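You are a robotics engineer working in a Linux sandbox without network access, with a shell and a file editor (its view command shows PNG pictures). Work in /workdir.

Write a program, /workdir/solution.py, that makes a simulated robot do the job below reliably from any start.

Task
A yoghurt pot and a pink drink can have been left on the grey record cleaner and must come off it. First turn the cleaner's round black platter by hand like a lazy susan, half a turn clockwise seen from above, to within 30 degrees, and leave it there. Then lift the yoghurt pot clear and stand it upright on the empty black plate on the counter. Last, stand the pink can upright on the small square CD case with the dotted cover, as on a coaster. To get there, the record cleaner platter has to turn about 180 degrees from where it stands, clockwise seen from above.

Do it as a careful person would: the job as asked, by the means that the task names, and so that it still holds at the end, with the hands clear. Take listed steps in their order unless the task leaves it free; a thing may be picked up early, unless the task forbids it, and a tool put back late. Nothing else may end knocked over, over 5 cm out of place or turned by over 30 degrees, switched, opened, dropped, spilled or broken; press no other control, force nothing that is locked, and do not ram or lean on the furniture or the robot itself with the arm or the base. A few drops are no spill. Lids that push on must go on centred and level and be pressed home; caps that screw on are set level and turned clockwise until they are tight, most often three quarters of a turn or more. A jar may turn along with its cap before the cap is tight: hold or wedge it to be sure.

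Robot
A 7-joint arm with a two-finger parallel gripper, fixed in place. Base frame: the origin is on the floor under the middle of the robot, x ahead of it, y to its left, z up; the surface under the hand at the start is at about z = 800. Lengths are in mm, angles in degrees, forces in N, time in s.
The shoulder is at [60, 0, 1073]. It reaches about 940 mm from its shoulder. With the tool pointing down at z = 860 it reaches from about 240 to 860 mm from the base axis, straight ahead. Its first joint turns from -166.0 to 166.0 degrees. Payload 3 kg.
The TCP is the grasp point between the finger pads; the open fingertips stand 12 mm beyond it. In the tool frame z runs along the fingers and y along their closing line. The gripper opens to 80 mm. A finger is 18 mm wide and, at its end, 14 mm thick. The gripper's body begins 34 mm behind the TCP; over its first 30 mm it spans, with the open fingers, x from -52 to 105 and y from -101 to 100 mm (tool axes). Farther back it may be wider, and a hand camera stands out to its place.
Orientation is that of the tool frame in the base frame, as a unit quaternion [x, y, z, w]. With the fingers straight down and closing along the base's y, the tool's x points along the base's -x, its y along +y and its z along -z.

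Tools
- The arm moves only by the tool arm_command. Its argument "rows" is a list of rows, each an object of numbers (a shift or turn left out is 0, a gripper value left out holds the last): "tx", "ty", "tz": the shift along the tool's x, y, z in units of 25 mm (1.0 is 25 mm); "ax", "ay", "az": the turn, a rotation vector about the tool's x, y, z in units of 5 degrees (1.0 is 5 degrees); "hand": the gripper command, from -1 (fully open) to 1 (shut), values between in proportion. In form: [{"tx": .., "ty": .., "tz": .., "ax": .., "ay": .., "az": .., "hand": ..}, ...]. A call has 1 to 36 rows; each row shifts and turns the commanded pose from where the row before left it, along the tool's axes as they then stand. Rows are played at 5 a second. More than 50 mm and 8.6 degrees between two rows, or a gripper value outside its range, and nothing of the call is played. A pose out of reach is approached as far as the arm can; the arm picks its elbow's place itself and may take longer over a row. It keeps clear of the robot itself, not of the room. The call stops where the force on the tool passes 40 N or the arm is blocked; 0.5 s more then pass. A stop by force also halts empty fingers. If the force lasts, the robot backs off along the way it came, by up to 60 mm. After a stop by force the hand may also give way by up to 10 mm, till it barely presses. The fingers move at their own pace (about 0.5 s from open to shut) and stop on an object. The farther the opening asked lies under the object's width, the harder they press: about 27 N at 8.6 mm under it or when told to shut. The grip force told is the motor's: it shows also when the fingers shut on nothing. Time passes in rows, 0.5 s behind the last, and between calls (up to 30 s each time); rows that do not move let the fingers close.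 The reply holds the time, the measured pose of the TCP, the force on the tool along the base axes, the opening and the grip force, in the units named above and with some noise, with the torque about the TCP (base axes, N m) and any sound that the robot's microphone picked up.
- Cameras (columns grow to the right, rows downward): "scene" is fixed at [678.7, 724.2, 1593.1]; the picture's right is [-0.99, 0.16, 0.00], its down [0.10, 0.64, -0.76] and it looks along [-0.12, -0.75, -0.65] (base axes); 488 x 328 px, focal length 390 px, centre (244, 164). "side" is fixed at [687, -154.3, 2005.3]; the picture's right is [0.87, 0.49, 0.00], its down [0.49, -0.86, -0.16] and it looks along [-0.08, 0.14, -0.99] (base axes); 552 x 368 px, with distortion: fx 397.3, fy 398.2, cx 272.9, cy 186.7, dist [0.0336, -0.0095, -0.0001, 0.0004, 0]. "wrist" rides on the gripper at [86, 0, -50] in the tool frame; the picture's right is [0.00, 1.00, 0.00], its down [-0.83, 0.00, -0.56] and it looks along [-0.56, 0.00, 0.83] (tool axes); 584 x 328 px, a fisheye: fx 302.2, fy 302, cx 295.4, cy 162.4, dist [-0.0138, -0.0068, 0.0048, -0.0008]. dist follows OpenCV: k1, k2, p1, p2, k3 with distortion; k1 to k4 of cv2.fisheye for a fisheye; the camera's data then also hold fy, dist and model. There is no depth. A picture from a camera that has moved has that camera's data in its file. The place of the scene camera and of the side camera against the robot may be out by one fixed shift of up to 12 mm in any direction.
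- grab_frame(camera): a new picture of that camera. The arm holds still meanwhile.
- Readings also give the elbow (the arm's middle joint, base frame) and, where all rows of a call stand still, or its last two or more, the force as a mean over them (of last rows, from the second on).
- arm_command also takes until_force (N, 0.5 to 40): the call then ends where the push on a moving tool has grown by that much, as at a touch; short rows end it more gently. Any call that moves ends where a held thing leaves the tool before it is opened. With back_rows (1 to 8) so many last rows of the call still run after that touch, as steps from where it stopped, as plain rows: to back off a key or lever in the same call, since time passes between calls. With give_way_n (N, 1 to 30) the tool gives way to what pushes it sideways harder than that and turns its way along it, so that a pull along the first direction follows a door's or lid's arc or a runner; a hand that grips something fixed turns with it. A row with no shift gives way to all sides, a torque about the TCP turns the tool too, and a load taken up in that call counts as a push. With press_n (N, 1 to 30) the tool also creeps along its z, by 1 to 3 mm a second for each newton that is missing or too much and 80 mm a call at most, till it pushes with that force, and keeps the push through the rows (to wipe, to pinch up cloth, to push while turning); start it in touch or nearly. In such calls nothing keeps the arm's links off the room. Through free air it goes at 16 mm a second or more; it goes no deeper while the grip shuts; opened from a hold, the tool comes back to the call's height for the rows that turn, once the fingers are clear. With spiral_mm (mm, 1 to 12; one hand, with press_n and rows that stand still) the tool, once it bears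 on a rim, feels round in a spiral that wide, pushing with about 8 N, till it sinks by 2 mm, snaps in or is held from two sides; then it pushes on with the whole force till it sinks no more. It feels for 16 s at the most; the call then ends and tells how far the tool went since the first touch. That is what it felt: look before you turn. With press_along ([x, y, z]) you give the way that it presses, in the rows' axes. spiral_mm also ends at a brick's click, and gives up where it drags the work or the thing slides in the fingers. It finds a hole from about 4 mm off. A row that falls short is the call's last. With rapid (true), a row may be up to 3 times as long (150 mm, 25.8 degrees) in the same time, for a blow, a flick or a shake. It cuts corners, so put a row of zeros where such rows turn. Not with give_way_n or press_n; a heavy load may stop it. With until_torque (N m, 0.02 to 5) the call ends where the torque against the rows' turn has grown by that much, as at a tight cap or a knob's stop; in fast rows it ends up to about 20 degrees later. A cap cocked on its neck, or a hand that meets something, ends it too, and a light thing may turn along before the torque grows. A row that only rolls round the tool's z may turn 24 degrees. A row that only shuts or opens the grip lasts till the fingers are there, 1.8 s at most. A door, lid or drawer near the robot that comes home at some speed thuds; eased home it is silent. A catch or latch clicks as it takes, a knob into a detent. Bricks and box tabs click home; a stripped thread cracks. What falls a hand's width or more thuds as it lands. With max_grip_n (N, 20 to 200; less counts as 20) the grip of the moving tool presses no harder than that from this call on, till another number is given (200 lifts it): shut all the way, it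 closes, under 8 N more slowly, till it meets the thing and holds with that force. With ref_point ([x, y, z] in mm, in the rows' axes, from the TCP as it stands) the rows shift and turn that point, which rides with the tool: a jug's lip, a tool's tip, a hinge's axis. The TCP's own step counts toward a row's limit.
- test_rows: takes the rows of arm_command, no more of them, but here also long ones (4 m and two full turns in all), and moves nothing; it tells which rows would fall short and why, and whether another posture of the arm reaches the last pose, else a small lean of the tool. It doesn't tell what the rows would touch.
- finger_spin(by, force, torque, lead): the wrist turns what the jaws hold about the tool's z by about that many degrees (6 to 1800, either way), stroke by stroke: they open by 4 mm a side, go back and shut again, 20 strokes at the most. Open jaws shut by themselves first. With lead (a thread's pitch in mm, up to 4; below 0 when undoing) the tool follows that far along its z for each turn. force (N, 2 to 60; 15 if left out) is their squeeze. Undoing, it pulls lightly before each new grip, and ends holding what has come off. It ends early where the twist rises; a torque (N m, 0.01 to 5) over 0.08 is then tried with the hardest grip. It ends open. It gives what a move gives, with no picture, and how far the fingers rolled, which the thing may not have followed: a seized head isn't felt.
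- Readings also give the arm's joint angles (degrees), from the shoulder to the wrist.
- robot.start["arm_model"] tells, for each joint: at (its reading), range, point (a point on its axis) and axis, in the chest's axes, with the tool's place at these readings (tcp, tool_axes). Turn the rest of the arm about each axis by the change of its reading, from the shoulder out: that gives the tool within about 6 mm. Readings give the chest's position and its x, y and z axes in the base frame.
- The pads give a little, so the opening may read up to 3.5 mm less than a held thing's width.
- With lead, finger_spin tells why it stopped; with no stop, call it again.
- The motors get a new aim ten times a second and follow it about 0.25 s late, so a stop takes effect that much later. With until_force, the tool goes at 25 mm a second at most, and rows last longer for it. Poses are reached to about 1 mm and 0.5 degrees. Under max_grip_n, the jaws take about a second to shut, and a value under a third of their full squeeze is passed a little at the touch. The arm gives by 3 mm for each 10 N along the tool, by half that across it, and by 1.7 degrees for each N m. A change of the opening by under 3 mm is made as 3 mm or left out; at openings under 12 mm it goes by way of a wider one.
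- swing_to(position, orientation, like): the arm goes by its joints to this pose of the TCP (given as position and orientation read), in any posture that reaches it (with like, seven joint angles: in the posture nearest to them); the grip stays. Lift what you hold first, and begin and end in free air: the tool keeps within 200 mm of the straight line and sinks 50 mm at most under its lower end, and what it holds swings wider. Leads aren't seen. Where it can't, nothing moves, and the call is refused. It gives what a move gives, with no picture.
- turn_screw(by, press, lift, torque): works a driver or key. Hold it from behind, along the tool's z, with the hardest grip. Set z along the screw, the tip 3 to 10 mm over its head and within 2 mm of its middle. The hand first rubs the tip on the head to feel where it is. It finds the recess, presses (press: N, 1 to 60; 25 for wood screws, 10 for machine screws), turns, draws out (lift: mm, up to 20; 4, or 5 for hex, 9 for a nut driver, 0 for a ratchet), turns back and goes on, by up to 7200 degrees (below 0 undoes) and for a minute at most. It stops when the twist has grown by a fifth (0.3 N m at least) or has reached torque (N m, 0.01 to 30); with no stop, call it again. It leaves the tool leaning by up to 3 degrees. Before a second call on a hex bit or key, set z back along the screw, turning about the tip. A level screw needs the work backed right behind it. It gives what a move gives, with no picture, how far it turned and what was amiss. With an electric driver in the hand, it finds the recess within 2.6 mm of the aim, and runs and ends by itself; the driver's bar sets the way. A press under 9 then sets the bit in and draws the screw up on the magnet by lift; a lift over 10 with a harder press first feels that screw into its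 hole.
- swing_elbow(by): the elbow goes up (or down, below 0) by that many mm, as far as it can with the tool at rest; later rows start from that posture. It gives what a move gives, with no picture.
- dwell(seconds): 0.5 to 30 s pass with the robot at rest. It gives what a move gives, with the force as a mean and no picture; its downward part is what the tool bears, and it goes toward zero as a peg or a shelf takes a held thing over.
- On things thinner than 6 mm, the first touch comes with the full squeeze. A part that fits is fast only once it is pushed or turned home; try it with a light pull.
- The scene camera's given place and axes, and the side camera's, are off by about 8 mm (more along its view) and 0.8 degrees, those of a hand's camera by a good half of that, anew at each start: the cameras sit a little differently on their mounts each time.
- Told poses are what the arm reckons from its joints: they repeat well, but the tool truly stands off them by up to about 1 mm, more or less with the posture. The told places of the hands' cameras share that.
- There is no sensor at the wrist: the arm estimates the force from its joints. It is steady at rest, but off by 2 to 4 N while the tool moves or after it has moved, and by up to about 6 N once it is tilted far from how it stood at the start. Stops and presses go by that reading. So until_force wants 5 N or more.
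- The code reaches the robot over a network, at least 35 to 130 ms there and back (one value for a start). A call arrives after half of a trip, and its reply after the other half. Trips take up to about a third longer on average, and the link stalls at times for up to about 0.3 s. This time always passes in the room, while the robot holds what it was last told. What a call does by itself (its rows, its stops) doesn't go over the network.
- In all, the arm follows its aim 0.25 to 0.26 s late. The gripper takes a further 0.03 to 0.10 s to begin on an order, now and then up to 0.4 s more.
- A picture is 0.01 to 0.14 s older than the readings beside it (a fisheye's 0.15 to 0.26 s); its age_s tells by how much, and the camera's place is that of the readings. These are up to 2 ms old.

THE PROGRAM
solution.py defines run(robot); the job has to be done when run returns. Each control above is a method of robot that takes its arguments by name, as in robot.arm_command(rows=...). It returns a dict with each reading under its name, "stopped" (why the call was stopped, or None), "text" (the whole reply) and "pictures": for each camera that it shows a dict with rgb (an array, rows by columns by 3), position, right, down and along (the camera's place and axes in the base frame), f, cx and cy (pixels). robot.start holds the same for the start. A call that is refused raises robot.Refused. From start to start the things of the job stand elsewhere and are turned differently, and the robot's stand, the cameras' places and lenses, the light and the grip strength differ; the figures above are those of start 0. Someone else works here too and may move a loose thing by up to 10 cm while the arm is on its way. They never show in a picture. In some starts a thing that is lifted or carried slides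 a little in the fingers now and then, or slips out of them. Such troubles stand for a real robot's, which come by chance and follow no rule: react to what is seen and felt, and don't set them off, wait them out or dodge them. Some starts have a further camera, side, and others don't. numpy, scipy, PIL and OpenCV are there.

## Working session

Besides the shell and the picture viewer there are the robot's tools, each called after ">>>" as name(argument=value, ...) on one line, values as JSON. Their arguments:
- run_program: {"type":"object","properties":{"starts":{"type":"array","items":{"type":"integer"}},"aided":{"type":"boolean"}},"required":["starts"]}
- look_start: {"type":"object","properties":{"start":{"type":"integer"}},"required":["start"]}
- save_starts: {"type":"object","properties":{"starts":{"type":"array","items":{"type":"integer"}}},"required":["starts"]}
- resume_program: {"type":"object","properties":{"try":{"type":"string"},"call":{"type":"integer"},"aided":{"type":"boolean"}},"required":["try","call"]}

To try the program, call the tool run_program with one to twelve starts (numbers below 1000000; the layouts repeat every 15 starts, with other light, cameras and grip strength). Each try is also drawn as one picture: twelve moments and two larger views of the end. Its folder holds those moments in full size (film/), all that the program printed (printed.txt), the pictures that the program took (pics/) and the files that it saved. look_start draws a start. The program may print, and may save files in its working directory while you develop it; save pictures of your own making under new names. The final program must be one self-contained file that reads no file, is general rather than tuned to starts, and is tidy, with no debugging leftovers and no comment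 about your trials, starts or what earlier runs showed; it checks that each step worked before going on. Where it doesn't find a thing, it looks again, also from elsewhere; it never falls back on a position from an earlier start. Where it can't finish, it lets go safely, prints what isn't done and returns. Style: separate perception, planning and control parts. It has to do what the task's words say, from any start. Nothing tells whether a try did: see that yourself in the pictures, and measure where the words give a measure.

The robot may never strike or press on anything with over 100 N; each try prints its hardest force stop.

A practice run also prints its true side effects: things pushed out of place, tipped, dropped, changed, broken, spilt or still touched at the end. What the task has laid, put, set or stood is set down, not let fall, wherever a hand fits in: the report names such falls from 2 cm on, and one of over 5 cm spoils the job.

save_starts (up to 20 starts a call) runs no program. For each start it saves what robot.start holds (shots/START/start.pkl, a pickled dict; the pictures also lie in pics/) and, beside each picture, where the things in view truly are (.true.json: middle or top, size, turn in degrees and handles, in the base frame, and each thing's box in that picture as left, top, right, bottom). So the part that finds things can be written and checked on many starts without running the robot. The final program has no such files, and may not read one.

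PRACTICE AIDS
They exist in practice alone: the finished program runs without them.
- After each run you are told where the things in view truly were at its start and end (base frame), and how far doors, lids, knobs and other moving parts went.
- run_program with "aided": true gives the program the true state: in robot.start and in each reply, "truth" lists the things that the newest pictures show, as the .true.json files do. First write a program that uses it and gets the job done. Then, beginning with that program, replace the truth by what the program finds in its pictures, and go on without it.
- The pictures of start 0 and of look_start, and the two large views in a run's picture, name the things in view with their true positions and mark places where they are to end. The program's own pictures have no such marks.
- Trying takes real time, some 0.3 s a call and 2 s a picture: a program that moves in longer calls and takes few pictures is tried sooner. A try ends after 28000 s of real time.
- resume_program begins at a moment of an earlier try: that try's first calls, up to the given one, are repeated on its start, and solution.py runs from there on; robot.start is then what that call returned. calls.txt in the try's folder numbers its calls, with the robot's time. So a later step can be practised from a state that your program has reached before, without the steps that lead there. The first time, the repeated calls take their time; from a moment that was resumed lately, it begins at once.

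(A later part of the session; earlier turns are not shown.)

View /tmp/s712.png

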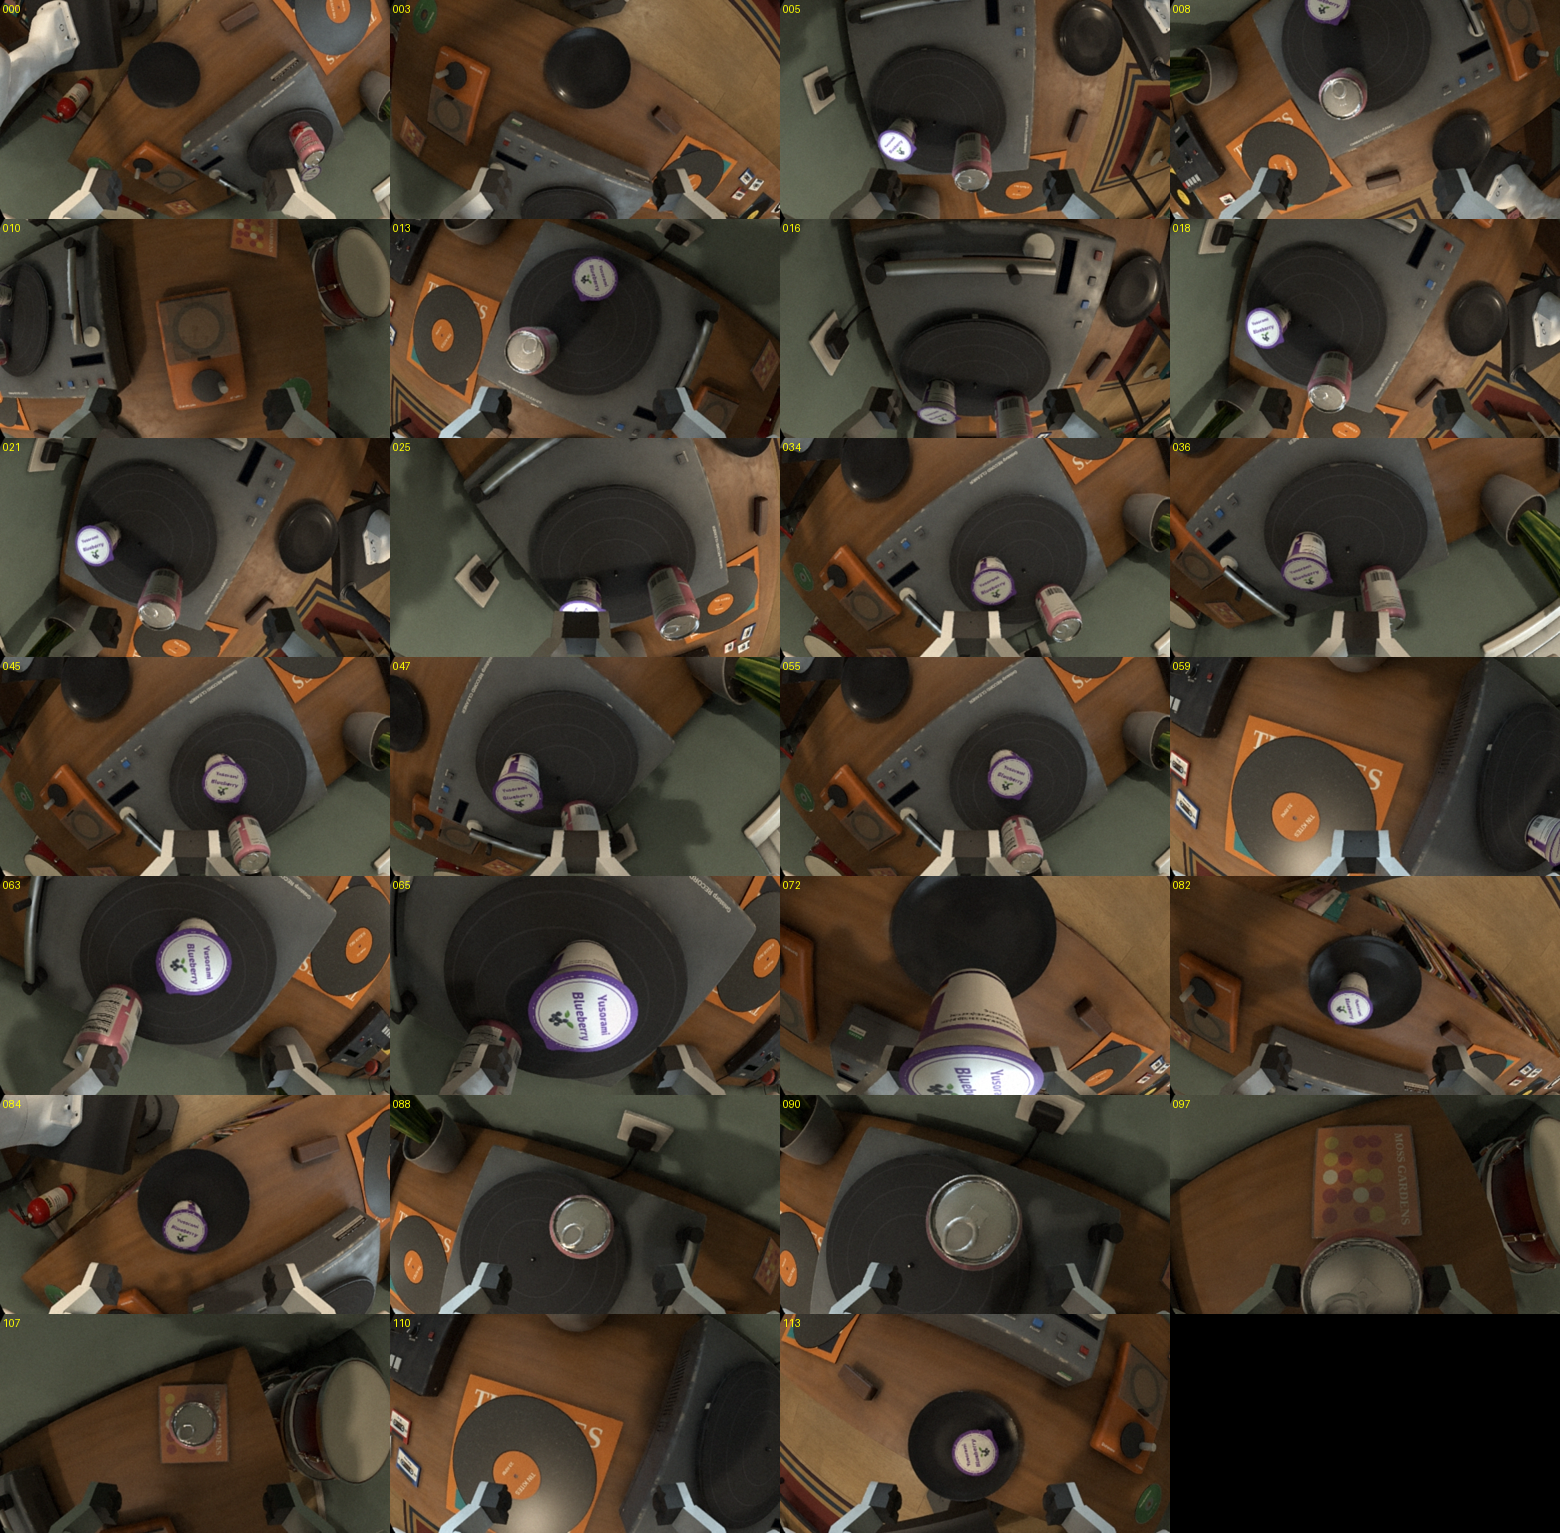

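```bash
cd /workdir && sed -n 25,200p solution.py; sed -n 735,820p solution.py
```

```text
# The housing, from the platter's middle: x toward the wall, y to the left as seen from the front.
DECK_MIDDLE, DECK_HALF = (-18.0, -50.0), (185.0, 220.0)
PLATE_RADIUS, PLATE_RIM_Z, PLATE_WELL_Z = 99.0, COUNTER_Z + 20.0, COUNTER_Z + 6.0
CASE_Z = COUNTER_Z + 10.0


@dataclass(frozen=True)
class Item:
    """An upright round thing that is to be moved."""
    name: str
    radius: float
    height: float
    hold_depth: float       # how far under its top the pads take it
    hold_widths: tuple      # the least and the most that the opening reads there
    openings: tuple         # what the fingers are asked for, one after the other
    squeeze: tuple          # the force at which that stops, and the most that it may be given
    tips: tuple             # leans of the hand that it can be held with, the best first
    goal: str
    play: float             # how far off its goal's middle it still stands wholly on it


POT = Item("yoghurt pot", radius=34.5, height=67.0, hold_depth=17.0, hold_widths=(57.5, 66.5),
           openings=(58.5, 55.5, 52.5), squeeze=(10.0, 20.0), tips=(0, -8, -15, -22, 15, 30),
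           goal="black plate", play=35.0)
CAN = Item("pink can", radius=33.0, height=115.0, hold_depth=21.0, hold_widths=(64.2, 71.0),
           openings=(0.0,), squeeze=(18.0, 45.0), tips=(45, 50, 38, 30, 15, 0, -15),
           goal="CD case", play=30.0)


# ----------------------------------------------------------------------------------------------
# Geometry
# ----------------------------------------------------------------------------------------------

UP = np.array([0.0, 0.0, 1.0])


def toward(angle):
    """Level unit vector(s) at a compass angle."""
    angle = np.radians(angle)
    return np.stack([np.cos(angle), np.sin(angle), np.zeros_like(angle)], axis=-1)


def bearing(vector):
    return float(np.degrees(np.arctan2(vector[1], vector[0])))


def span(vector):
    """Length of a vector as seen from above."""
    return float(np.hypot(vector[0], vector[1]))


def wrap(angle, middle=0.0):
    """The same angle, within half a turn of middle."""
    return (angle - middle + 180.0) % 360.0 - 180.0 + middle


def at_height(point, z):
    return np.array([point[0], point[1], z], float)


def yaw_matrix(angle):
    return np.column_stack([toward(angle), toward(angle + 90.0), UP])


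def laid(yaw, swing=0.0):
    """The turn that lays a thing down, its top toward yaw and its x up but for a swing."""
    rolled = Rotation.from_euler("x", swing, degrees=True).as_matrix()
    return yaw_matrix(yaw) @ rolled @ np.column_stack([UP, [0, -1, 0], [1, 0, 0]])


@dataclass(frozen=True)
class Pose:
    """A pose of the TCP: the hand hangs with its camera toward heading and is then leant."""
    position: np.ndarray
    heading: float
    lean: np.ndarray        # level vector along which the fingers swing out; its length in degrees

    @classmethod
    def from_reading(cls, position, orientation):
        return cls.from_axes(position, Rotation.from_quat(orientation).as_matrix())

    @classmethod
    def from_axes(cls, position, axes):
        fingers = axes[:, 2]
        lean = toward(bearing(fingers)) * np.degrees(np.arctan2(span(fingers), -fingers[2]))
        return cls(np.array(position, float), bearing(cls.leaning(lean).T @ axes[:, 0]), lean)

    @staticmethod
    def leaning(lean):
        return Rotation.from_rotvec([lean[1], -lean[0], 0.0], degrees=True).as_matrix()

    @property
    def axes(self):
        hanging = np.column_stack([toward(self.heading), toward(self.heading - 90.0), -UP])
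        return self.leaning(self.lean) @ hanging

    def shifted(self, by):
        return replace(self, position=self.position + by)

    def with_height(self, z):
        return replace(self, position=at_height(self.position, z))

    def to_base(self, points):
        return self.position + np.asarray(points) @ self.axes.T


@dataclass(frozen=True)
class Prism:
    """An obstacle that stands up to its top's height: a rectangle grown by a radius."""
    top: np.ndarray
    radius: float = 0.0
    half: tuple = (0.0, 0.0)
    yaw: float = 0.0

    def aside(self, points):
        """How far points are from it as seen from above."""
        over = np.abs(((points - self.top) @ yaw_matrix(self.yaw))[..., :2]) - self.half
        outside = np.hypot(*np.moveaxis(np.maximum(over, 0), -1, 0))
        return outside + np.minimum(over.max(axis=-1), 0) - self.radius

    def distance(self, points):
        aside, above = self.aside(points), points[..., 2] - self.top[2]
        outside = np.hypot(np.maximum(aside, 0), np.maximum(above, 0))
        return outside + np.minimum(np.maximum(aside, above), 0)

    def covers(self, point):
        return self.aside(point) < 0


def box_points(x, y, z, spacing=15.0):
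    """Points all over the faces of a box, given its ranges."""
    ticks = [np.linspace(a, b, int(np.ceil(abs(b - a) / spacing)) + 1) for a, b in (x, y, z)]
    grid = np.stack(np.meshgrid(*ticks), axis=-1).reshape(-1, 3)
    return grid[((grid == grid.min(axis=0)) | (grid == grid.max(axis=0))).any(axis=1)]


FINGERTIP = 12.0            # how far the fingertips stand beyond the TCP
PAD = 3.0                   # and the middle of the pads
OPEN_WIDTH = 80.0
CAMERA_AT, CAMERA_ALONG = np.array([86.0, 0.0, -50.0]), np.array([-0.56, 0.0, 0.83])
HAND_BODY = np.vstack([
    box_points((-23, 23), (-103, 103), (-70, -34)),
    box_points((-32, 32), (-103, 103), (-105, -70), spacing=22),
    box_points((-52, -24), (-22, 22), (-100, -42)),                 # box on the back of the hand
    box_points((70, 112), (-16, 16), (-85, -40)),                   # camera
    box_points((30, 75), (-8, 8), (-105, -70), spacing=22),         # its bracket
    box_points((-46, 46), (-46, 46), (-175, -105), spacing=24),     # wrist
])


def finger_points(width):
    """Points on the two fingers at this opening, in the tool frame: one array for each."""
    finger = np.vstack([box_points((-9, 9), (0, 14), (-8, FINGERTIP)),
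                        box_points((-11, 11), (3, 27), (-34, -20))]) + [0, width / 2, 0]
    return finger, finger * [1, -1, 1]


OPEN_HAND = np.vstack([HAND_BODY, *finger_points(OPEN_WIDTH)])
# The forearm's end, with room to spare: a drum along the axis (z) about which the wrist bends.
WRIST_DRUM = np.vstack([toward(np.arange(0.0, 360.0, 20.0)) * radius + UP * along
                        for along, radius in ((-60, 45), (-30, 65), (10, 65), (50, 65), (90, 65),
                                              (120, 60), (140, 40))])


@dataclass(frozen=True)
class Cleaner:
    """Where the record cleaner stands."""
    pivot: np.ndarray       # middle of the platter's top
    yaw: float              # from its front toward the wall

    def point(self, x, y, z):
        return at_height(self.pivot + yaw_matrix(self.yaw) @ [x, y, 0.0], z)

    def housing(self):
        return Prism(self.point(*DECK_MIDDLE, DECK_Z), half=DECK_HALF, yaw=self.yaw)

        middle = at_height(ridge, near[2] + CAN.radius)
        for step in (8.0, 3.0):
            outline = silhouette(view, middle, CAN_PROFILE - [0, CAN.height / 2],
                                 lambda light, red, blue: np.linalg.norm(
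                                     [light / 0.8, red / 0.25, blue / 0.25], axis=0),
                                 laid(yaw), widest_gap=4.0)
            middle, turn, edge = refine(view, outline, at_height(middle, 0), middle[2], step, step)
            yaw += turn
        label, yaw = max((label_match(view, middle, end), end) for end in (yaw, yaw + 180.0))
        sightings.append(Sighting(at_height(middle, near[2]), min(label / 0.55, edge / 0.6), yaw))
    return max(sightings, key=lambda sighting: sighting.belief)


def sight_held_can(view, hand):
    """The tip at which the hand stands to the can that it holds."""
    def evidence(light, red, blue):
        return np.linalg.norm([light / 0.4, red / 0.2, blue / 0.2], axis=0)

    def match(tip, slid):
        body = round_body(CAN_PROFILE + [0, slid - CAN.hold_depth], Hold(CAN, tip).axes.T)
        pixels = view.project(hand.to_base(body + [0, 0, PAD]))
        outline = Outline.around(pixels, evidence, 240, least_seen=0.2)
        return outline.score(plane, grid_about(np.zeros(3), 9.0, 1.5), 2.5).max()

    plane = PicturePlane(view)
    return max(range(-60, 22, 3), key=lambda tip: max(match(tip, slid) for slid in (0, 4, 8)))


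def sight_plate(view, near, within):
    """The middle of the plate's well."""
    rim, _, score = fit(view, PLATE_RIM, at_height(near, PLATE_RIM_Z), within, 8.0)
    return Sighting(at_height(rim, PLATE_WELL_Z), score / 0.6)


def sight_case(view, near, within):
    """The middle of the CD case's cover."""
    middle, yaw, score = fit(view, COVER, at_height(near, CASE_Z), within, 6.0, 10.0)
    return Sighting(middle, score / 0.72, yaw)


def sight_cleaner(view, near, within):
    """The middle of the platter's top, with the yaw of the housing."""
    pivot, _, _ = fit(view, PLATTER_RIM, at_height(near, PLATTER_Z), within, 8.0)
    outline = silhouette(view, pivot, ((PLATTER_RADIUS, 0), (PLATTER_RADIUS, 18)),
                         PLATTER_RIM.evidence)
    pivot, _, rim = fit(view, outline, pivot, 20.0, 4.0)
    plane = Plane(view, at_height(pivot, DECK_Z + 3), DECK.size + 5, 3.0)
    deck = DECK.score(plane, grid_about(at_height(pivot, 0), 0, 1, range(360)), 0.0)
    return Sighting(pivot, min(rim / 0.45, deck.max() / 0.6), float(deck.argmax()))


def mark_contrast(view, rim, outward):
    """How much each place on the platter's side stands out as a pale spot, degree by degree."""
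    # Three bands round the platter: the edge of its top, its side, and the deck at its foot.
    bands = [[rim - outward * inward for inward in (4, 8, 12)],
             [rim - UP * depth for depth in (8, 11, 14)],
             [rim + outward * aside - UP * 22 for aside in (5, 9, 13)]]
    layers = view.layers_at(np.vstack(bands), 0.6).reshape(3, 3, 360, 4).mean(axis=1)
    light, seen = layers[..., 0], layers[1, :, 3] > 0.99

    def beside(values, offsets):
        return np.mean([np.roll(values, offset, axis=-1) for offset in offsets], axis=0)

    flanks = np.maximum(beside(light, (4, 5, 6)), beside(light, (-4, -5, -6)))
    top, side, deck = beside(light, (-1, 0, 1)) - flanks
    glare = np.maximum(np.maximum(top, deck), 0) + np.maximum(flanks[1] - flanks[0] - 0.2, 0)
    return (side - glare) * (beside(seen, range(-6, 7)) == 1)


def sight_mark(view, pivot):
    """The pale mark on the platter's black side; the yaw is its bearing from the middle."""
    outward = toward(np.arange(360.0))
    rim = pivot + outward * PLATTER_RADIUS
    contrast = np.max([mark_contrast(view, rim + UP * rise, outward) for rise in (-4, 0, 4)], 0)
    to_camera = view.origin - rim
    facing = (to_camera * outward).sum(axis=1) / np.linalg.norm(to_camera, axis=1)
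    contrast *= facing / view.pixel_size(rim) > 0.2
    best = int(np.argmax(contrast))
    return Sighting(rim[best], contrast[best] / 0.4, float(best))


SIGHT_ITEM = {POT: (sight_pot,), CAN: (sight_can, sight_lying_can)}     # upright, then fallen
SIGHT_GOAL = {POT: sight_plate, CAN: sight_case}


def best_sighting(sight, views, *where):
```

```bash
cd /workdir && grep -n "SIGHT_GOAL\|^def \|^class \|    def " solution.py | sed -n 1,220p; cat runs/045_start712/pics/072_wrist.json
```

```text
32:class Item:
61:def toward(angle):
67:def bearing(vector):
71:def span(vector):
76:def wrap(angle, middle=0.0):
81:def at_height(point, z):
85:def yaw_matrix(angle):
89:def laid(yaw, swing=0.0):
96:class Pose:
103:    def from_reading(cls, position, orientation):
107:    def from_axes(cls, position, axes):
113:    def leaning(lean):
117:    def axes(self):
121:    def shifted(self, by):
124:    def with_height(self, z):
127:    def to_base(self, points):
132:class Prism:
139:    def aside(self, points):
145:    def distance(self, points):
150:    def covers(self, point):
154:def box_points(x, y, z, spacing=15.0):
175:def finger_points(width):
190:class Cleaner:
195:    def point(self, x, y, z):
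198:    def housing(self):
201:    def platter(self):
204:    def polisher(self):
208:    def counter_beside(self):
213:    def obstacles(self):
226:def item_points(item, foot):
232:def standing(item, foot):
237:def lying(item, under, yaw):
242:def clearance(points, obstacles):
247:class Reach:
253:    def __init__(self, shoulder):
256:    def bearing(self, point):
259:    def distance(self, point):
262:    def pose(self, direction, distance, z, roll=0.0, lean_out=0.0, lean_left=0.0):
268:    def polar(self, pose):
274:    def between(self, start, end, shares):
279:    def stretch(self, pose):
286:    def outline(self, pose):
295:    def spare(self, pose):
302:    def drawn_in(self, pose, spare=5.0):
313:    def tipped(self, point, roll, tip):
320:class Hold:
329:    def hang(self):
333:    def axes(self):
338:    def points(self):
342:    def pose(self, reach, foot, roll):
347:    def lying_pose(self, under, yaw, swing):
354:    def foot(self, pose):
366:class View:
369:    def __init__(self, picture, hidden=()):
380:    def remount(self, error):
390:    def blank_out(self, body):
399:    def project(self, points):
417:    def cast(self, points, z):
422:    def aim(self, z):
426:    def pixel_size(self, point):
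429:    def layers(self, blur):
435:    def layers_at(self, grid, blur):
440:class Plane:
443:    def __init__(self, view, middle, half, cell):
450:    def sample(self, places, probes):
460:class PicturePlane(Plane):
463:    def __init__(self, view):
468:class Outline:
477:    def circle(cls, radius, evidence, count=60, **options):
482:    def around(cls, cloud, evidence, count=120, **options):
493:    def size(self):
496:    def score(self, plane, places, gap):
506:class Pattern:
514:    def of(cls, spots, **options):
519:    def size(self):
522:    def score(self, plane, places, gap):
525:    def match(self, found, seen):
539:class CanTop:
545:    def score(self, plane, places, gap):
557:class CanSide:
562:    def score(self, plane, places, gap):
563:        def across(x):
574:def best_places(model, plane, places, gap, count=1):
585:def grid_about(place, half, step, yaws=(0.0,)):
590:def refine(view, model, place, level, step, yaw_step):
603:def fits(view, model, near, within, step, yaw_step=0.0):
615:def fit(*arguments):
628:def cover_pattern():
641:def deck_pattern():
654:def label_pattern():
679:def round_body(profile, axes):
685:def silhouette(view, top, profile, evidence, axes=np.eye(3), **options):
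692:class Sighting:
699:def sight_pot(view, near, within):
708:def sight_can(view, near, within):
720:def label_match(view, middle, yaw):
731:def sight_lying_can(view, near, within):
748:def sight_held_can(view, hand):
750:    def evidence(light, red, blue):
753:    def match(tip, slid):
763:def sight_plate(view, near, within):
769:def sight_case(view, near, within):
775:def sight_cleaner(view, near, within):
786:def mark_contrast(view, rim, outward):
795:    def beside(values, offsets):
804:def sight_mark(view, pivot):
817:SIGHT_GOAL = {POT: sight_plate, CAN: sight_case}
820:def best_sighting(sight, views, *where):
827:def match_views(views):
850:def mount_error(views):
860:    def meetings(error):
882:class Platter:
885:    def __init__(self, mark, riders):
890:    def is_upset(self, offsets):
895:    def slips(self, riders, turned):
901:    def turn_by_riders(self, riders):
906:    def correct(self, mark, riders):
918:    def seat(self, riders):
924:class Scene:
928:    def __init__(self):
934:    def body(self, item):
939:    def obstacles(self, but=()):
943:    def room_at(self, points):
948:    def level_at(self, point):
954:    def offset(self, item):
958:    def riders(self):
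963:    def miss(self, item):
967:    def note_cleaner(self, views, near, within, unless_within=0.0):
974:    def note_goal(self, item, views, near, within):
976:        found = best_sighting(SIGHT_GOAL[item], views, near, within)
981:    def sightings(self, item, sight, view, near, within, other_levels=LEVELS):
991:    def note_item(self, item, view, near, within):
999:    def note_sighting(self, item, found):
1005:    def take(self, item):
1024:class Stroke:
1030:def contact_pose(reach, cleaner, angle, style):
1042:def plan_stroke(reach, scene, turn, margin):
1081:def eased(count):
1088:def viewpoint(reach, target, roll, tip, distance):
1094:def rim_viewpoint(reach, cleaner, angle):
1112:def rate_station(reach, pose, obstacles):
1123:def plan_set_down(reach, hold, goal, obstacles, roll_now):
1135:def plan_foothold(reach, scene, hold, roll_now):
1144:def grasp_pose(reach, scene, hold, angle):
1152:def safe_grasps(reach, scene, hold, failed):
1162:def plan_grasp(reach, scene, item, failed):
1174:def plan_travel(reach, start, end, obstacles):
1181:    def clear(poses):
1184:    def raised(pose, z):
1196:def plan_carry(reach, start, end, obstacles, hold):
1203:    def rise(obstacle):
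1220:def pose_at_bed(reach, hold, bed, obstacles, least):
1226:def good_beds(reach, scene, item):
1240:def plan_shift(reach, scene, item, failed):
1259:class Setback(Exception):
1263:class Arm:
1267:    def __init__(self, robot):
1275:    def pose(self):
1279:    def roll(self):
1283:    def width(self):
1287:    def holding(self):
1291:    def call(self, control, **arguments):
1298:    def rows(self, poses):
1308:    def play(self, poses, **options):
1320:    def paced(self, way, step, turn):
1333:    def run_through(self, poses):
1338:    def glide(self, way):
1342:    def move(self, *waypoints, step=42.0, turn=7.5, precision=3.0):
1354:    def feel(self, end, step=2.0, force=6.0):
1365:    def touch_down(self, end, expected_z):
1375:    def set_fingers(self, opening, most=20.0):
1379:    def open(self):
1383:    def shut(self):
1387:    def grasp(self, item):
1396:    def untwist(self):
1406:class Eyes:
1409:    def __init__(self, robot, arm):
1414:    def hand_view(self, picture, hold=None):
1421:    def at_start(self):
1425:    def picture(self, camera):
1428:    def look(self, hold=None):
1431:    def from_afar(self):
1435:    def calibrate(self, views):
1459:class Job:
1462:    def __init__(self, robot):
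1475:    def turn_left(self):
1479:    def items_left(self):
1482:    def left_to_do(self):
1490:    def go(self, end):
1504:    def carry(self, end):
1515:    def views_from(self, poses):
1522:    def views_of(self, target):
1527:    def sweep(self, near):
1533:    def views_all_over(self, near):
1538:    def survey(self):
1557:    def calibrate(self, views):
1575:    def find_goal(self, item, near):
1580:    def find_item(self, item, near):
1597:    def find_riders(self):
1610:    def find_mark(self, likely):
1627:    def turn_platter(self):
1645:    def measure_turn(self, riders):
1653:    def check_unmoved(self):
1664:    def drag(self, stroke):
1683:    def transfer(self, item):
1697:    def note_grip(self):
1707:    def is_placed(self, item):
1717:    def pick(self, item):
1727:    def shift(self, item):
1741:    def close_in(self, item, grasp):
1756:    def lift(self, item, grasp):
1775:    def station(self, foot):
1782:    def put(self):
1791:    def stand_up(self, item):
1807:    def check_goal(self, item):
1820:    def stand_at(self, foot):
1824:    def set_down(self, pose):
1833:    def let_down(self):
1842:    def release(self):
1848:    def withdraw(self):
{"position": [142.6, 292.9, 1039.4], "right": [-0.96, 0.2799, 0.0025], "down": [0.2326, 0.7926, 0.5637], "along": [0.1558, 0.5417, -0.8261], "f": 302.2, "cx": 295.4, "cy": 162.4, "fy": 302.0, "dist": [-0.0138, -0.0068, 0.0048, -0.0008], "model": "fisheye", "age_s": 0.166}
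```

```bash
cd /workdir && sed -n 364,625p solution.py; sed -n 665,697p solution.py; sed -n 920,1020p solution.py
```

```text
# ----------------------------------------------------------------------------------------------

class View:
    """A picture with its camera. hidden lists convex bodies (points) that block the sight."""

    def __init__(self, picture, hidden=()):
        self.rgb = np.asarray(picture["rgb"], np.float32)
        self.told_origin = np.array(picture["position"], float)
        self.told_axes = np.column_stack([picture[key] for key in ("right", "down", "along")])
        self.focal = np.array([picture["f"], picture.get("fy", picture["f"])])
        self.centre = np.array([picture["cx"], picture["cy"]]) - 0.5
        self.fisheye = picture.get("model") == "fisheye"
        self.dist = np.array(picture.get("dist", np.zeros(5)), float)
        self.hidden = list(hidden)
        self.remount(np.zeros(6))

    def remount(self, error):
        """Allow for the camera's error on its mount: a shift and a turn, in its own axes."""
        self.origin = self.told_origin + self.told_axes @ error[:3]
        self.axes = self.told_axes @ Rotation.from_rotvec(error[3:], degrees=True).as_matrix()
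        self.clear = np.zeros(self.rgb.shape[:2], np.float32)
        self.clear[3:-3, 3:-3] = 1.0
        for body in self.hidden:
            self.blank_out(body)
        return self

    def blank_out(self, body):
        """Have the part of the picture that a convex body fills ignored."""
        pixels = self.project(body)
        pixels = np.round(pixels[pixels[:, 0] > -9000]).astype(np.int32)
        if len(pixels):
            hull = cv2.convexHull(pixels)
            cv2.fillConvexPoly(self.clear, hull, 0.0)
            cv2.polylines(self.clear, [hull], True, 0.0, 9)

    def project(self, points):
        """Pixels of points; far outside the picture for those that the lens can't show."""
        x, y, z = np.moveaxis((points - self.origin) @ self.axes, -1, 0)
        k = self.dist
        aside = np.hypot(x, y) + 1e-9
        angle = np.arctan2(aside, z)
        if self.fisheye:
            gain = angle * np.polyval([k[3], k[2], k[1], k[0], 1.0], angle ** 2) / aside
            u, v = x * gain, y * gain
        else:
            x, y = x / np.maximum(z, aside / 2), y / np.maximum(z, aside / 2)
            square = x * x + y * y
            gain = np.polyval([k[4], k[1], k[0], 1.0], square)
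            u = x * gain + 2 * k[2] * x * y + k[3] * (square + 2 * x * x)
            v = y * gain + 2 * k[3] * x * y + k[2] * (square + 2 * y * y)
        shown = angle < (1.5 if self.fisheye else 1.0)
        return np.where(shown[..., None], np.stack([u, v], -1) * self.focal + self.centre, -9999.0)

    def cast(self, points, z):
        """Where the sight lines through points meet the level z."""
        rays = points - self.origin
        return self.origin + rays * ((z - self.origin[2]) / rays[..., 2:])

    def aim(self, z):
        """The point at level z in the middle of the picture."""
        return self.cast(self.origin + self.axes[:, 2], z)

    def pixel_size(self, point):
        return np.linalg.norm(point - self.origin, axis=-1) / self.focal[0]

    def layers(self, blur):
        """The pixel values, and as a fourth layer 1 where nothing blocks the sight."""
        logs = np.log(cv2.GaussianBlur(self.rgb, (0, 0), blur) + 12.0)
        red, green, blue = np.moveaxis(logs, -1, 0)
        return np.dstack([logs.mean(axis=-1), red - green, blue - green, self.clear])

    def layers_at(self, grid, blur):
        pixels = self.project(grid).astype(np.float32)
        return cv2.remap(self.layers(blur), pixels, None, cv2.INTER_LINEAR)


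class Plane:
    """A view rectified onto a square of a level plane."""

    def __init__(self, view, middle, half, cell):
        ticks = np.arange(-half, half + cell, cell)
        self.cell, self.corner = cell, middle[:2] - half
        self.nadir, self.camera_height = view.origin[:2], view.origin[2] - middle[2]
        grid = np.stack(np.meshgrid(ticks, ticks, [0.0]), axis=-1)[:, :, 0] + middle
        self.layers = view.layers_at(grid, max(0.5, 0.4 * cell / view.pixel_size(middle)))

    def sample(self, places, probes):
        """Pixel values at the probes of a model put at each place (x, y, yaw), and if in sight."""
        spot = ((places[:, :2] - self.corner) / self.cell).astype(np.float32)
        turn = np.exp(1j * np.radians(places[:, 2:])).astype(np.complex64)
        offsets = turn * ((probes[:, 0] + 1j * probes[:, 1]) / self.cell).astype(np.complex64)
        values = cv2.remap(self.layers, spot[:, :1] + offsets.real, spot[:, 1:] + offsets.imag,
                           cv2.INTER_LINEAR)
        return values[..., :3], values[..., 3] > 0.99


class PicturePlane(Plane):
    """A view as it was taken; its lengths are pixels."""

    def __init__(self, view):
        self.cell, self.corner, self.layers = 1.0, np.zeros(2), view.layers(1.2)


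@dataclass(frozen=True)
class Outline:
    """A model that is an edge; evidence rates the steps in pixel values across it, outward."""
    points: np.ndarray
    normals: np.ndarray
    evidence: object
    least_seen: float = 0.4
    widest_gap: float = 12.0

    @classmethod
    def circle(cls, radius, evidence, count=60, **options):
        normals = toward(np.arange(count) * 360.0 / count)[:, :2]
        return cls(normals * radius, normals, evidence, **options)

    @classmethod
    def around(cls, cloud, evidence, count=120, **options):
        hull = cv2.convexHull(cloud.astype(np.float32))[:, 0] @ [1, 1j]
        hull = np.append(hull, hull[0])
        way = np.r_[0.0, np.cumsum(np.abs(np.diff(hull)))]
        points = np.interp(np.linspace(0, way[-1], count, endpoint=False), way, hull)
        normals = -1j * (np.roll(points, -1) - np.roll(points, 1))
        normals /= np.abs(normals)
        return cls(np.c_[points.real, points.imag], np.c_[normals.real, normals.imag], evidence,
                   **options)

    @property
    def size(self):
        return np.linalg.norm(self.points, axis=1).max() + self.widest_gap

    def score(self, plane, places, gap):
        gap = min(gap, self.widest_gap)
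        inner, inner_seen = plane.sample(places, self.points - self.normals * gap)
        outer, outer_seen = plane.sample(places, self.points + self.normals * gap)
        seen = inner_seen & outer_seen
        votes = np.tanh(self.evidence(*np.moveaxis(outer - inner, -1, 0))) * seen
        return votes.sum(axis=1) / np.maximum(seen.sum(axis=1), self.least_seen * len(self.points))


@dataclass(frozen=True)
class Pattern:
    """A model that is a set of coloured spots; it scores by correlation."""
    points: np.ndarray
    values: np.ndarray
    least_seen: float = 0.5
    light_weight: float = 0.6

    @classmethod
    def of(cls, spots, **options):
        return cls(np.array([point for point, _ in spots], float),
                   np.array([value for _, value in spots], np.float32), **options)

    @property
    def size(self):
        return np.linalg.norm(self.points, axis=1).max()

    def score(self, plane, places, gap):
        return self.match(*plane.sample(places, self.points))

    def match(self, found, seen):
        weight = np.array([self.light_weight, 1.0, 1.0], np.float32)
        wanted, seen = self.values * weight, seen.astype(np.float32)
        found = found * weight * seen[..., None]
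        count = seen.sum(axis=1) + 1e-6
        found_sum, wanted_sum = np.einsum("npc->nc", found), seen @ wanted
        joint = np.einsum("npc,pc->n", found, wanted) - (found_sum * wanted_sum).sum(1) / count
        found_spread = np.einsum("npc,npc->n", found, found) - (found_sum ** 2).sum(1) / count
        wanted_spread = seen @ (wanted ** 2).sum(1) - (wanted_sum ** 2).sum(1) / count
        noise = 0.001 * len(wanted)
        correlation = joint / np.sqrt((found_spread + noise) * (wanted_spread + noise))
        return correlation * np.minimum(1.0, count / (self.least_seen * len(wanted)))


class CanTop:
    """A model of the can's top: a metal lid, and a pink shoulder where the lid doesn't hide it."""
    LID, RIM, SHOULDER, DEPTH = 23.5, 27.5, 31.0, 9.0
    SPOKES = toward(np.arange(0.0, 360.0, 7.5))[:, :2]
    size = 55.0

    def score(self, plane, places, gap):
        shrink = plane.camera_height / (plane.camera_height + self.DEPTH)
        drift = (plane.nadir - places[:, :2]) * (1.0 - shrink)
        ring = self.SPOKES * self.SHOULDER * shrink
        lid, lid_seen = plane.sample(places, self.SPOKES * self.LID)
        shoulder, seen = plane.sample(places + np.pad(drift, ((0, 0), (0, 1))), ring)
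        seen &= lid_seen & (np.linalg.norm(drift[:, None] + ring, axis=-1) > self.RIM + 1.0)
        _, red, blue = np.moveaxis(shoulder - lid, -1, 0)
        votes = np.tanh((red - 0.03 - 1.2 * abs(blue - 0.07)) / 0.1) * seen
        return votes.sum(axis=1) / np.maximum(seen.sum(axis=1), 0.45 * len(self.SPOKES))


class CanSide:
    """A model of the can as it lies along x: a pink band at each end of its label."""
    ACROSS = np.arange(-16.0, 17.0, 4.0)
    size = 70.0

    def score(self, plane, places, gap):
        def across(x):
            return plane.sample(places, np.c_[np.full(len(self.ACROSS), x), self.ACROSS])

        votes = []
        for end in (-1.0, 1.0):
            (band, seen), (beyond, seen_too) = across(end * 46.0), across(end * 66.0)
            pinker = (band - beyond)[..., 1:].sum(axis=-1)
            votes.append((np.tanh((pinker - 0.1) / 0.3) * (seen & seen_too)).mean(axis=1))
        return np.minimum(*votes)


def best_places(model, plane, places, gap, count=1):
    """The best places for a model, well apart from each other."""
    scores = np.concatenate([model.score(plane, places[first:first + 8000], gap)
                             for first in range(0, len(places), 8000)])
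    best = []
    for _ in range(count):
        best.append(places[np.argmax(scores)])
        scores[np.hypot(*(places - best[-1])[:, :2].T) < model.size / 2] = -np.inf
    return best


def grid_about(place, half, step, yaws=(0.0,)):
    ticks = np.arange(-(half // step), half // step + 1) * step
    return np.stack(np.meshgrid(ticks, ticks, yaws), axis=-1).reshape(-1, 3) + place


def refine(view, model, place, level, step, yaw_step):
    """The best position, yaw and score of a model close to a place that is good to one step."""
    middle = at_height(place, level)
    pixel = view.pixel_size(middle)
    plane = Plane(view, middle, model.size + 4 * step, max(0.4, pixel * 0.7))
    while step > 0.3:
        step, yaw_step = step / 2, yaw_step / 2
        places = grid_about(place, 2.5 * step, step, np.unique(np.arange(-2, 3) * yaw_step))
        place, = best_places(model, plane, places, max(step, 1.3 * pixel))
    score = float(model.score(plane, place[None], max(2.0, 2.2 * pixel))[0])
    return at_height(place, level), place[2], score


def fits(view, model, near, within, step, yaw_step=0.0):
    """Slide, and with a yaw_step turn, a model about near and at its level, coarse to fine.

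    Returns the best few places, each as its position, its yaw and a score of at most 1.
    """
    plane = Plane(view, near, within + model.size, step / 2)
    yaws = np.arange(0.0, 360.0, yaw_step) if yaw_step else (0.0,)
    places = grid_about(at_height(near, 0), within, step, yaws)
    return [refine(view, model, place, near[2], step, yaw_step)
            for place in best_places(model, plane, places, step, 3 if within > model.size else 1)]


def fit(*arguments):
    return max(fits(*arguments), key=lambda found: found[2])


PLATTER_RIM = Outline.circle(        # black against grey
    PLATTER_RADIUS, lambda light, red, blue: np.minimum(light / 0.22, 3 - abs(red - blue) / 0.1))
PLATE_RIM = Outline.circle(          # black against wood
    PLATE_RADIUS, lambda light, red, blue: (red - blue) / 0.25 + np.clip(light, -0.1, 0.3))
LID_RING = Outline.circle(           # the white middle of the pot's lid against its purple border
    30.4, lambda light, red, blue: np.min([blue / 0.2, red / 0.08, -light / 0.25], axis=0), 48,
    widest_gap=2.4)
            "###########...#############.............########",
            "###########...#===========#......===..........##",
            "#========##..###################===:ooooooo...##",
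            "#========##.==#############===~~~~:ooooooooo..##",
            "#===##==###::~#############=::::::::oooooo::::##",
            "::::::::::::::::::::::::::::::::::::::::::::::::")
    spots = [(toward(7.5 * column) * CAN.radius + UP * (45.5 - 7.3 * line), colours[mark])
             for line, row in enumerate(rows) for column, mark in enumerate(row)]
    return Pattern.of(spots, least_seen=0.25, light_weight=0.25)


COVER, DECK, LABEL = cover_pattern(), deck_pattern(), label_pattern()


def round_body(profile, axes):
    """Points on a round thing; the profile lists radii, each with its depth along the thing's z."""
    circle = toward(np.arange(0.0, 360.0, 4.0))
    return np.vstack([circle * radius - UP * depth for radius, depth in profile]) @ axes.T


def silhouette(view, top, profile, evidence, axes=np.eye(3), **options):
    """The outline that a round thing under top shows on the level plane through top."""
    flat = view.cast(top + round_body(profile, axes), top[2]) - top
    return Outline.around(flat[:, :2], evidence, **options)


@dataclass(frozen=True)
class Sighting:
    """Where a thing was seen. A belief of 1 or more means that it is the thing."""
    position: np.ndarray
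    belief: float
    yaw: float = None       # None for a round thing that stands upright

        for item, offset in riders.items():
            self.seats.setdefault(item, yaw_matrix(self.turned) @ offset)


class Scene:
    """Where the things were last seen."""
    LEVELS = (PLATTER_Z, DECK_Z, POLISHER_Z, COUNTER_Z + 5.0)       # where an item may be

    def __init__(self):
        self.cleaner = None
        self.feet = {}          # where each item stands
        self.fallen = {}        # of an item that lies there instead, the bearing of its top
        self.goals = {}         # where each item is to stand

    def body(self, item):
        if item in self.fallen:
            return lying(item, self.feet[item], self.fallen[item])
        return standing(item, self.feet[item])

    def obstacles(self, but=()):
        fixed = [Prism(UP * COUNTER_Z, 2000.0)] + (self.cleaner.obstacles() if self.cleaner else [])
        return fixed + [self.body(item) for item in self.feet if item not in but]

    def room_at(self, points):
        """How far the counter is free round these points, but for the items."""
        goals = [Prism(goal, PLATE_RADIUS) for goal in self.goals.values()]
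        return clearance(np.array(points), self.cleaner.obstacles() + goals)

    def level_at(self, point):
        """The height at which an item would stand at this point."""
        tops = [self.cleaner.platter(), self.cleaner.housing(), self.cleaner.polisher()]
        tops += [Prism(goal, 70.0) for goal in self.goals.values()]
        return max((top.top[2] for top in tops if top.covers(point)), default=COUNTER_Z)

    def offset(self, item):
        """Where an item stands from the platter's middle."""
        return self.feet[item] - self.cleaner.pivot

    def riders(self):
        """The items on the platter, with their offsets."""
        return {item: self.offset(item) for item, foot in self.feet.items()
                if self.cleaner.platter().covers(foot)}

    def miss(self, item):
        """How far an item stands from the middle of its goal."""
        return span(self.feet[item] - self.goals[item])

    def note_cleaner(self, views, near, within, unless_within=0.0):
        """Update the cleaner's place from these views; tells whether they show it."""
        found = best_sighting(sight_cleaner, views, near, within)
        if found and span(found.position - near) >= unless_within:
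            self.cleaner = Cleaner(found.position, found.yaw)
        return bool(found)

    def note_goal(self, item, views, near, within):
        """Update the place of an item's goal from these views; tells whether they show it."""
        found = best_sighting(SIGHT_GOAL[item], views, near, within)
        if found:
            self.goals[item] = found.position
        return bool(found)

    def sightings(self, item, sight, view, near, within, other_levels=LEVELS):
        """Sightings of an item on near's level and on others, the likeliest first."""
        levels = dict.fromkeys((near[2], *other_levels))
        for level, window in [(near[2], 15.0)] + [(level, within) for level in levels]:
            if level + item.height > view.origin[2] - 20.0:
                continue
            found = best_sighting(sight, [view], at_height(near, level), window)
            if found and abs((base := self.level_at(found.position)) - level) <= 10:
                yield replace(found, position=at_height(found.position, base))

    def note_item(self, item, view, near, within):
        """Update an item's place from a view; tells whether that shows it on near's level."""
        sight = SIGHT_ITEM[item][item in self.fallen]
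        found = next(self.sightings(item, sight, view, near, within, other_levels=()), None)
        if found:
            self.note_sighting(item, found)
        return bool(found)

    def note_sighting(self, item, found):
        self.take(item)
        self.feet[item] = found.position
        if found.yaw is not None:
            self.fallen[item] = found.yaw

    def take(self, item):
        """Forget where an item is; returns that place."""
        self.fallen.pop(item, None)
        return self.feet.pop(item, None)


# ----------------------------------------------------------------------------------------------
# Planning
# ----------------------------------------------------------------------------------------------

CONTACT_RADIUS = 124.0      # where the shut fingertips bear on the platter
STROKE_STEP = 5.0
HEADROOM = CAN.height + 20.0    # the hand goes straight down this far to the platter, and up again
CEILING = 1320.0            # the TCP's greatest height on its ways
MARGIN = 25.0               # what the hand and its load keep from all else on their ways
SAG_ROOM = 18.0             # and what a load keeps under it besides
```

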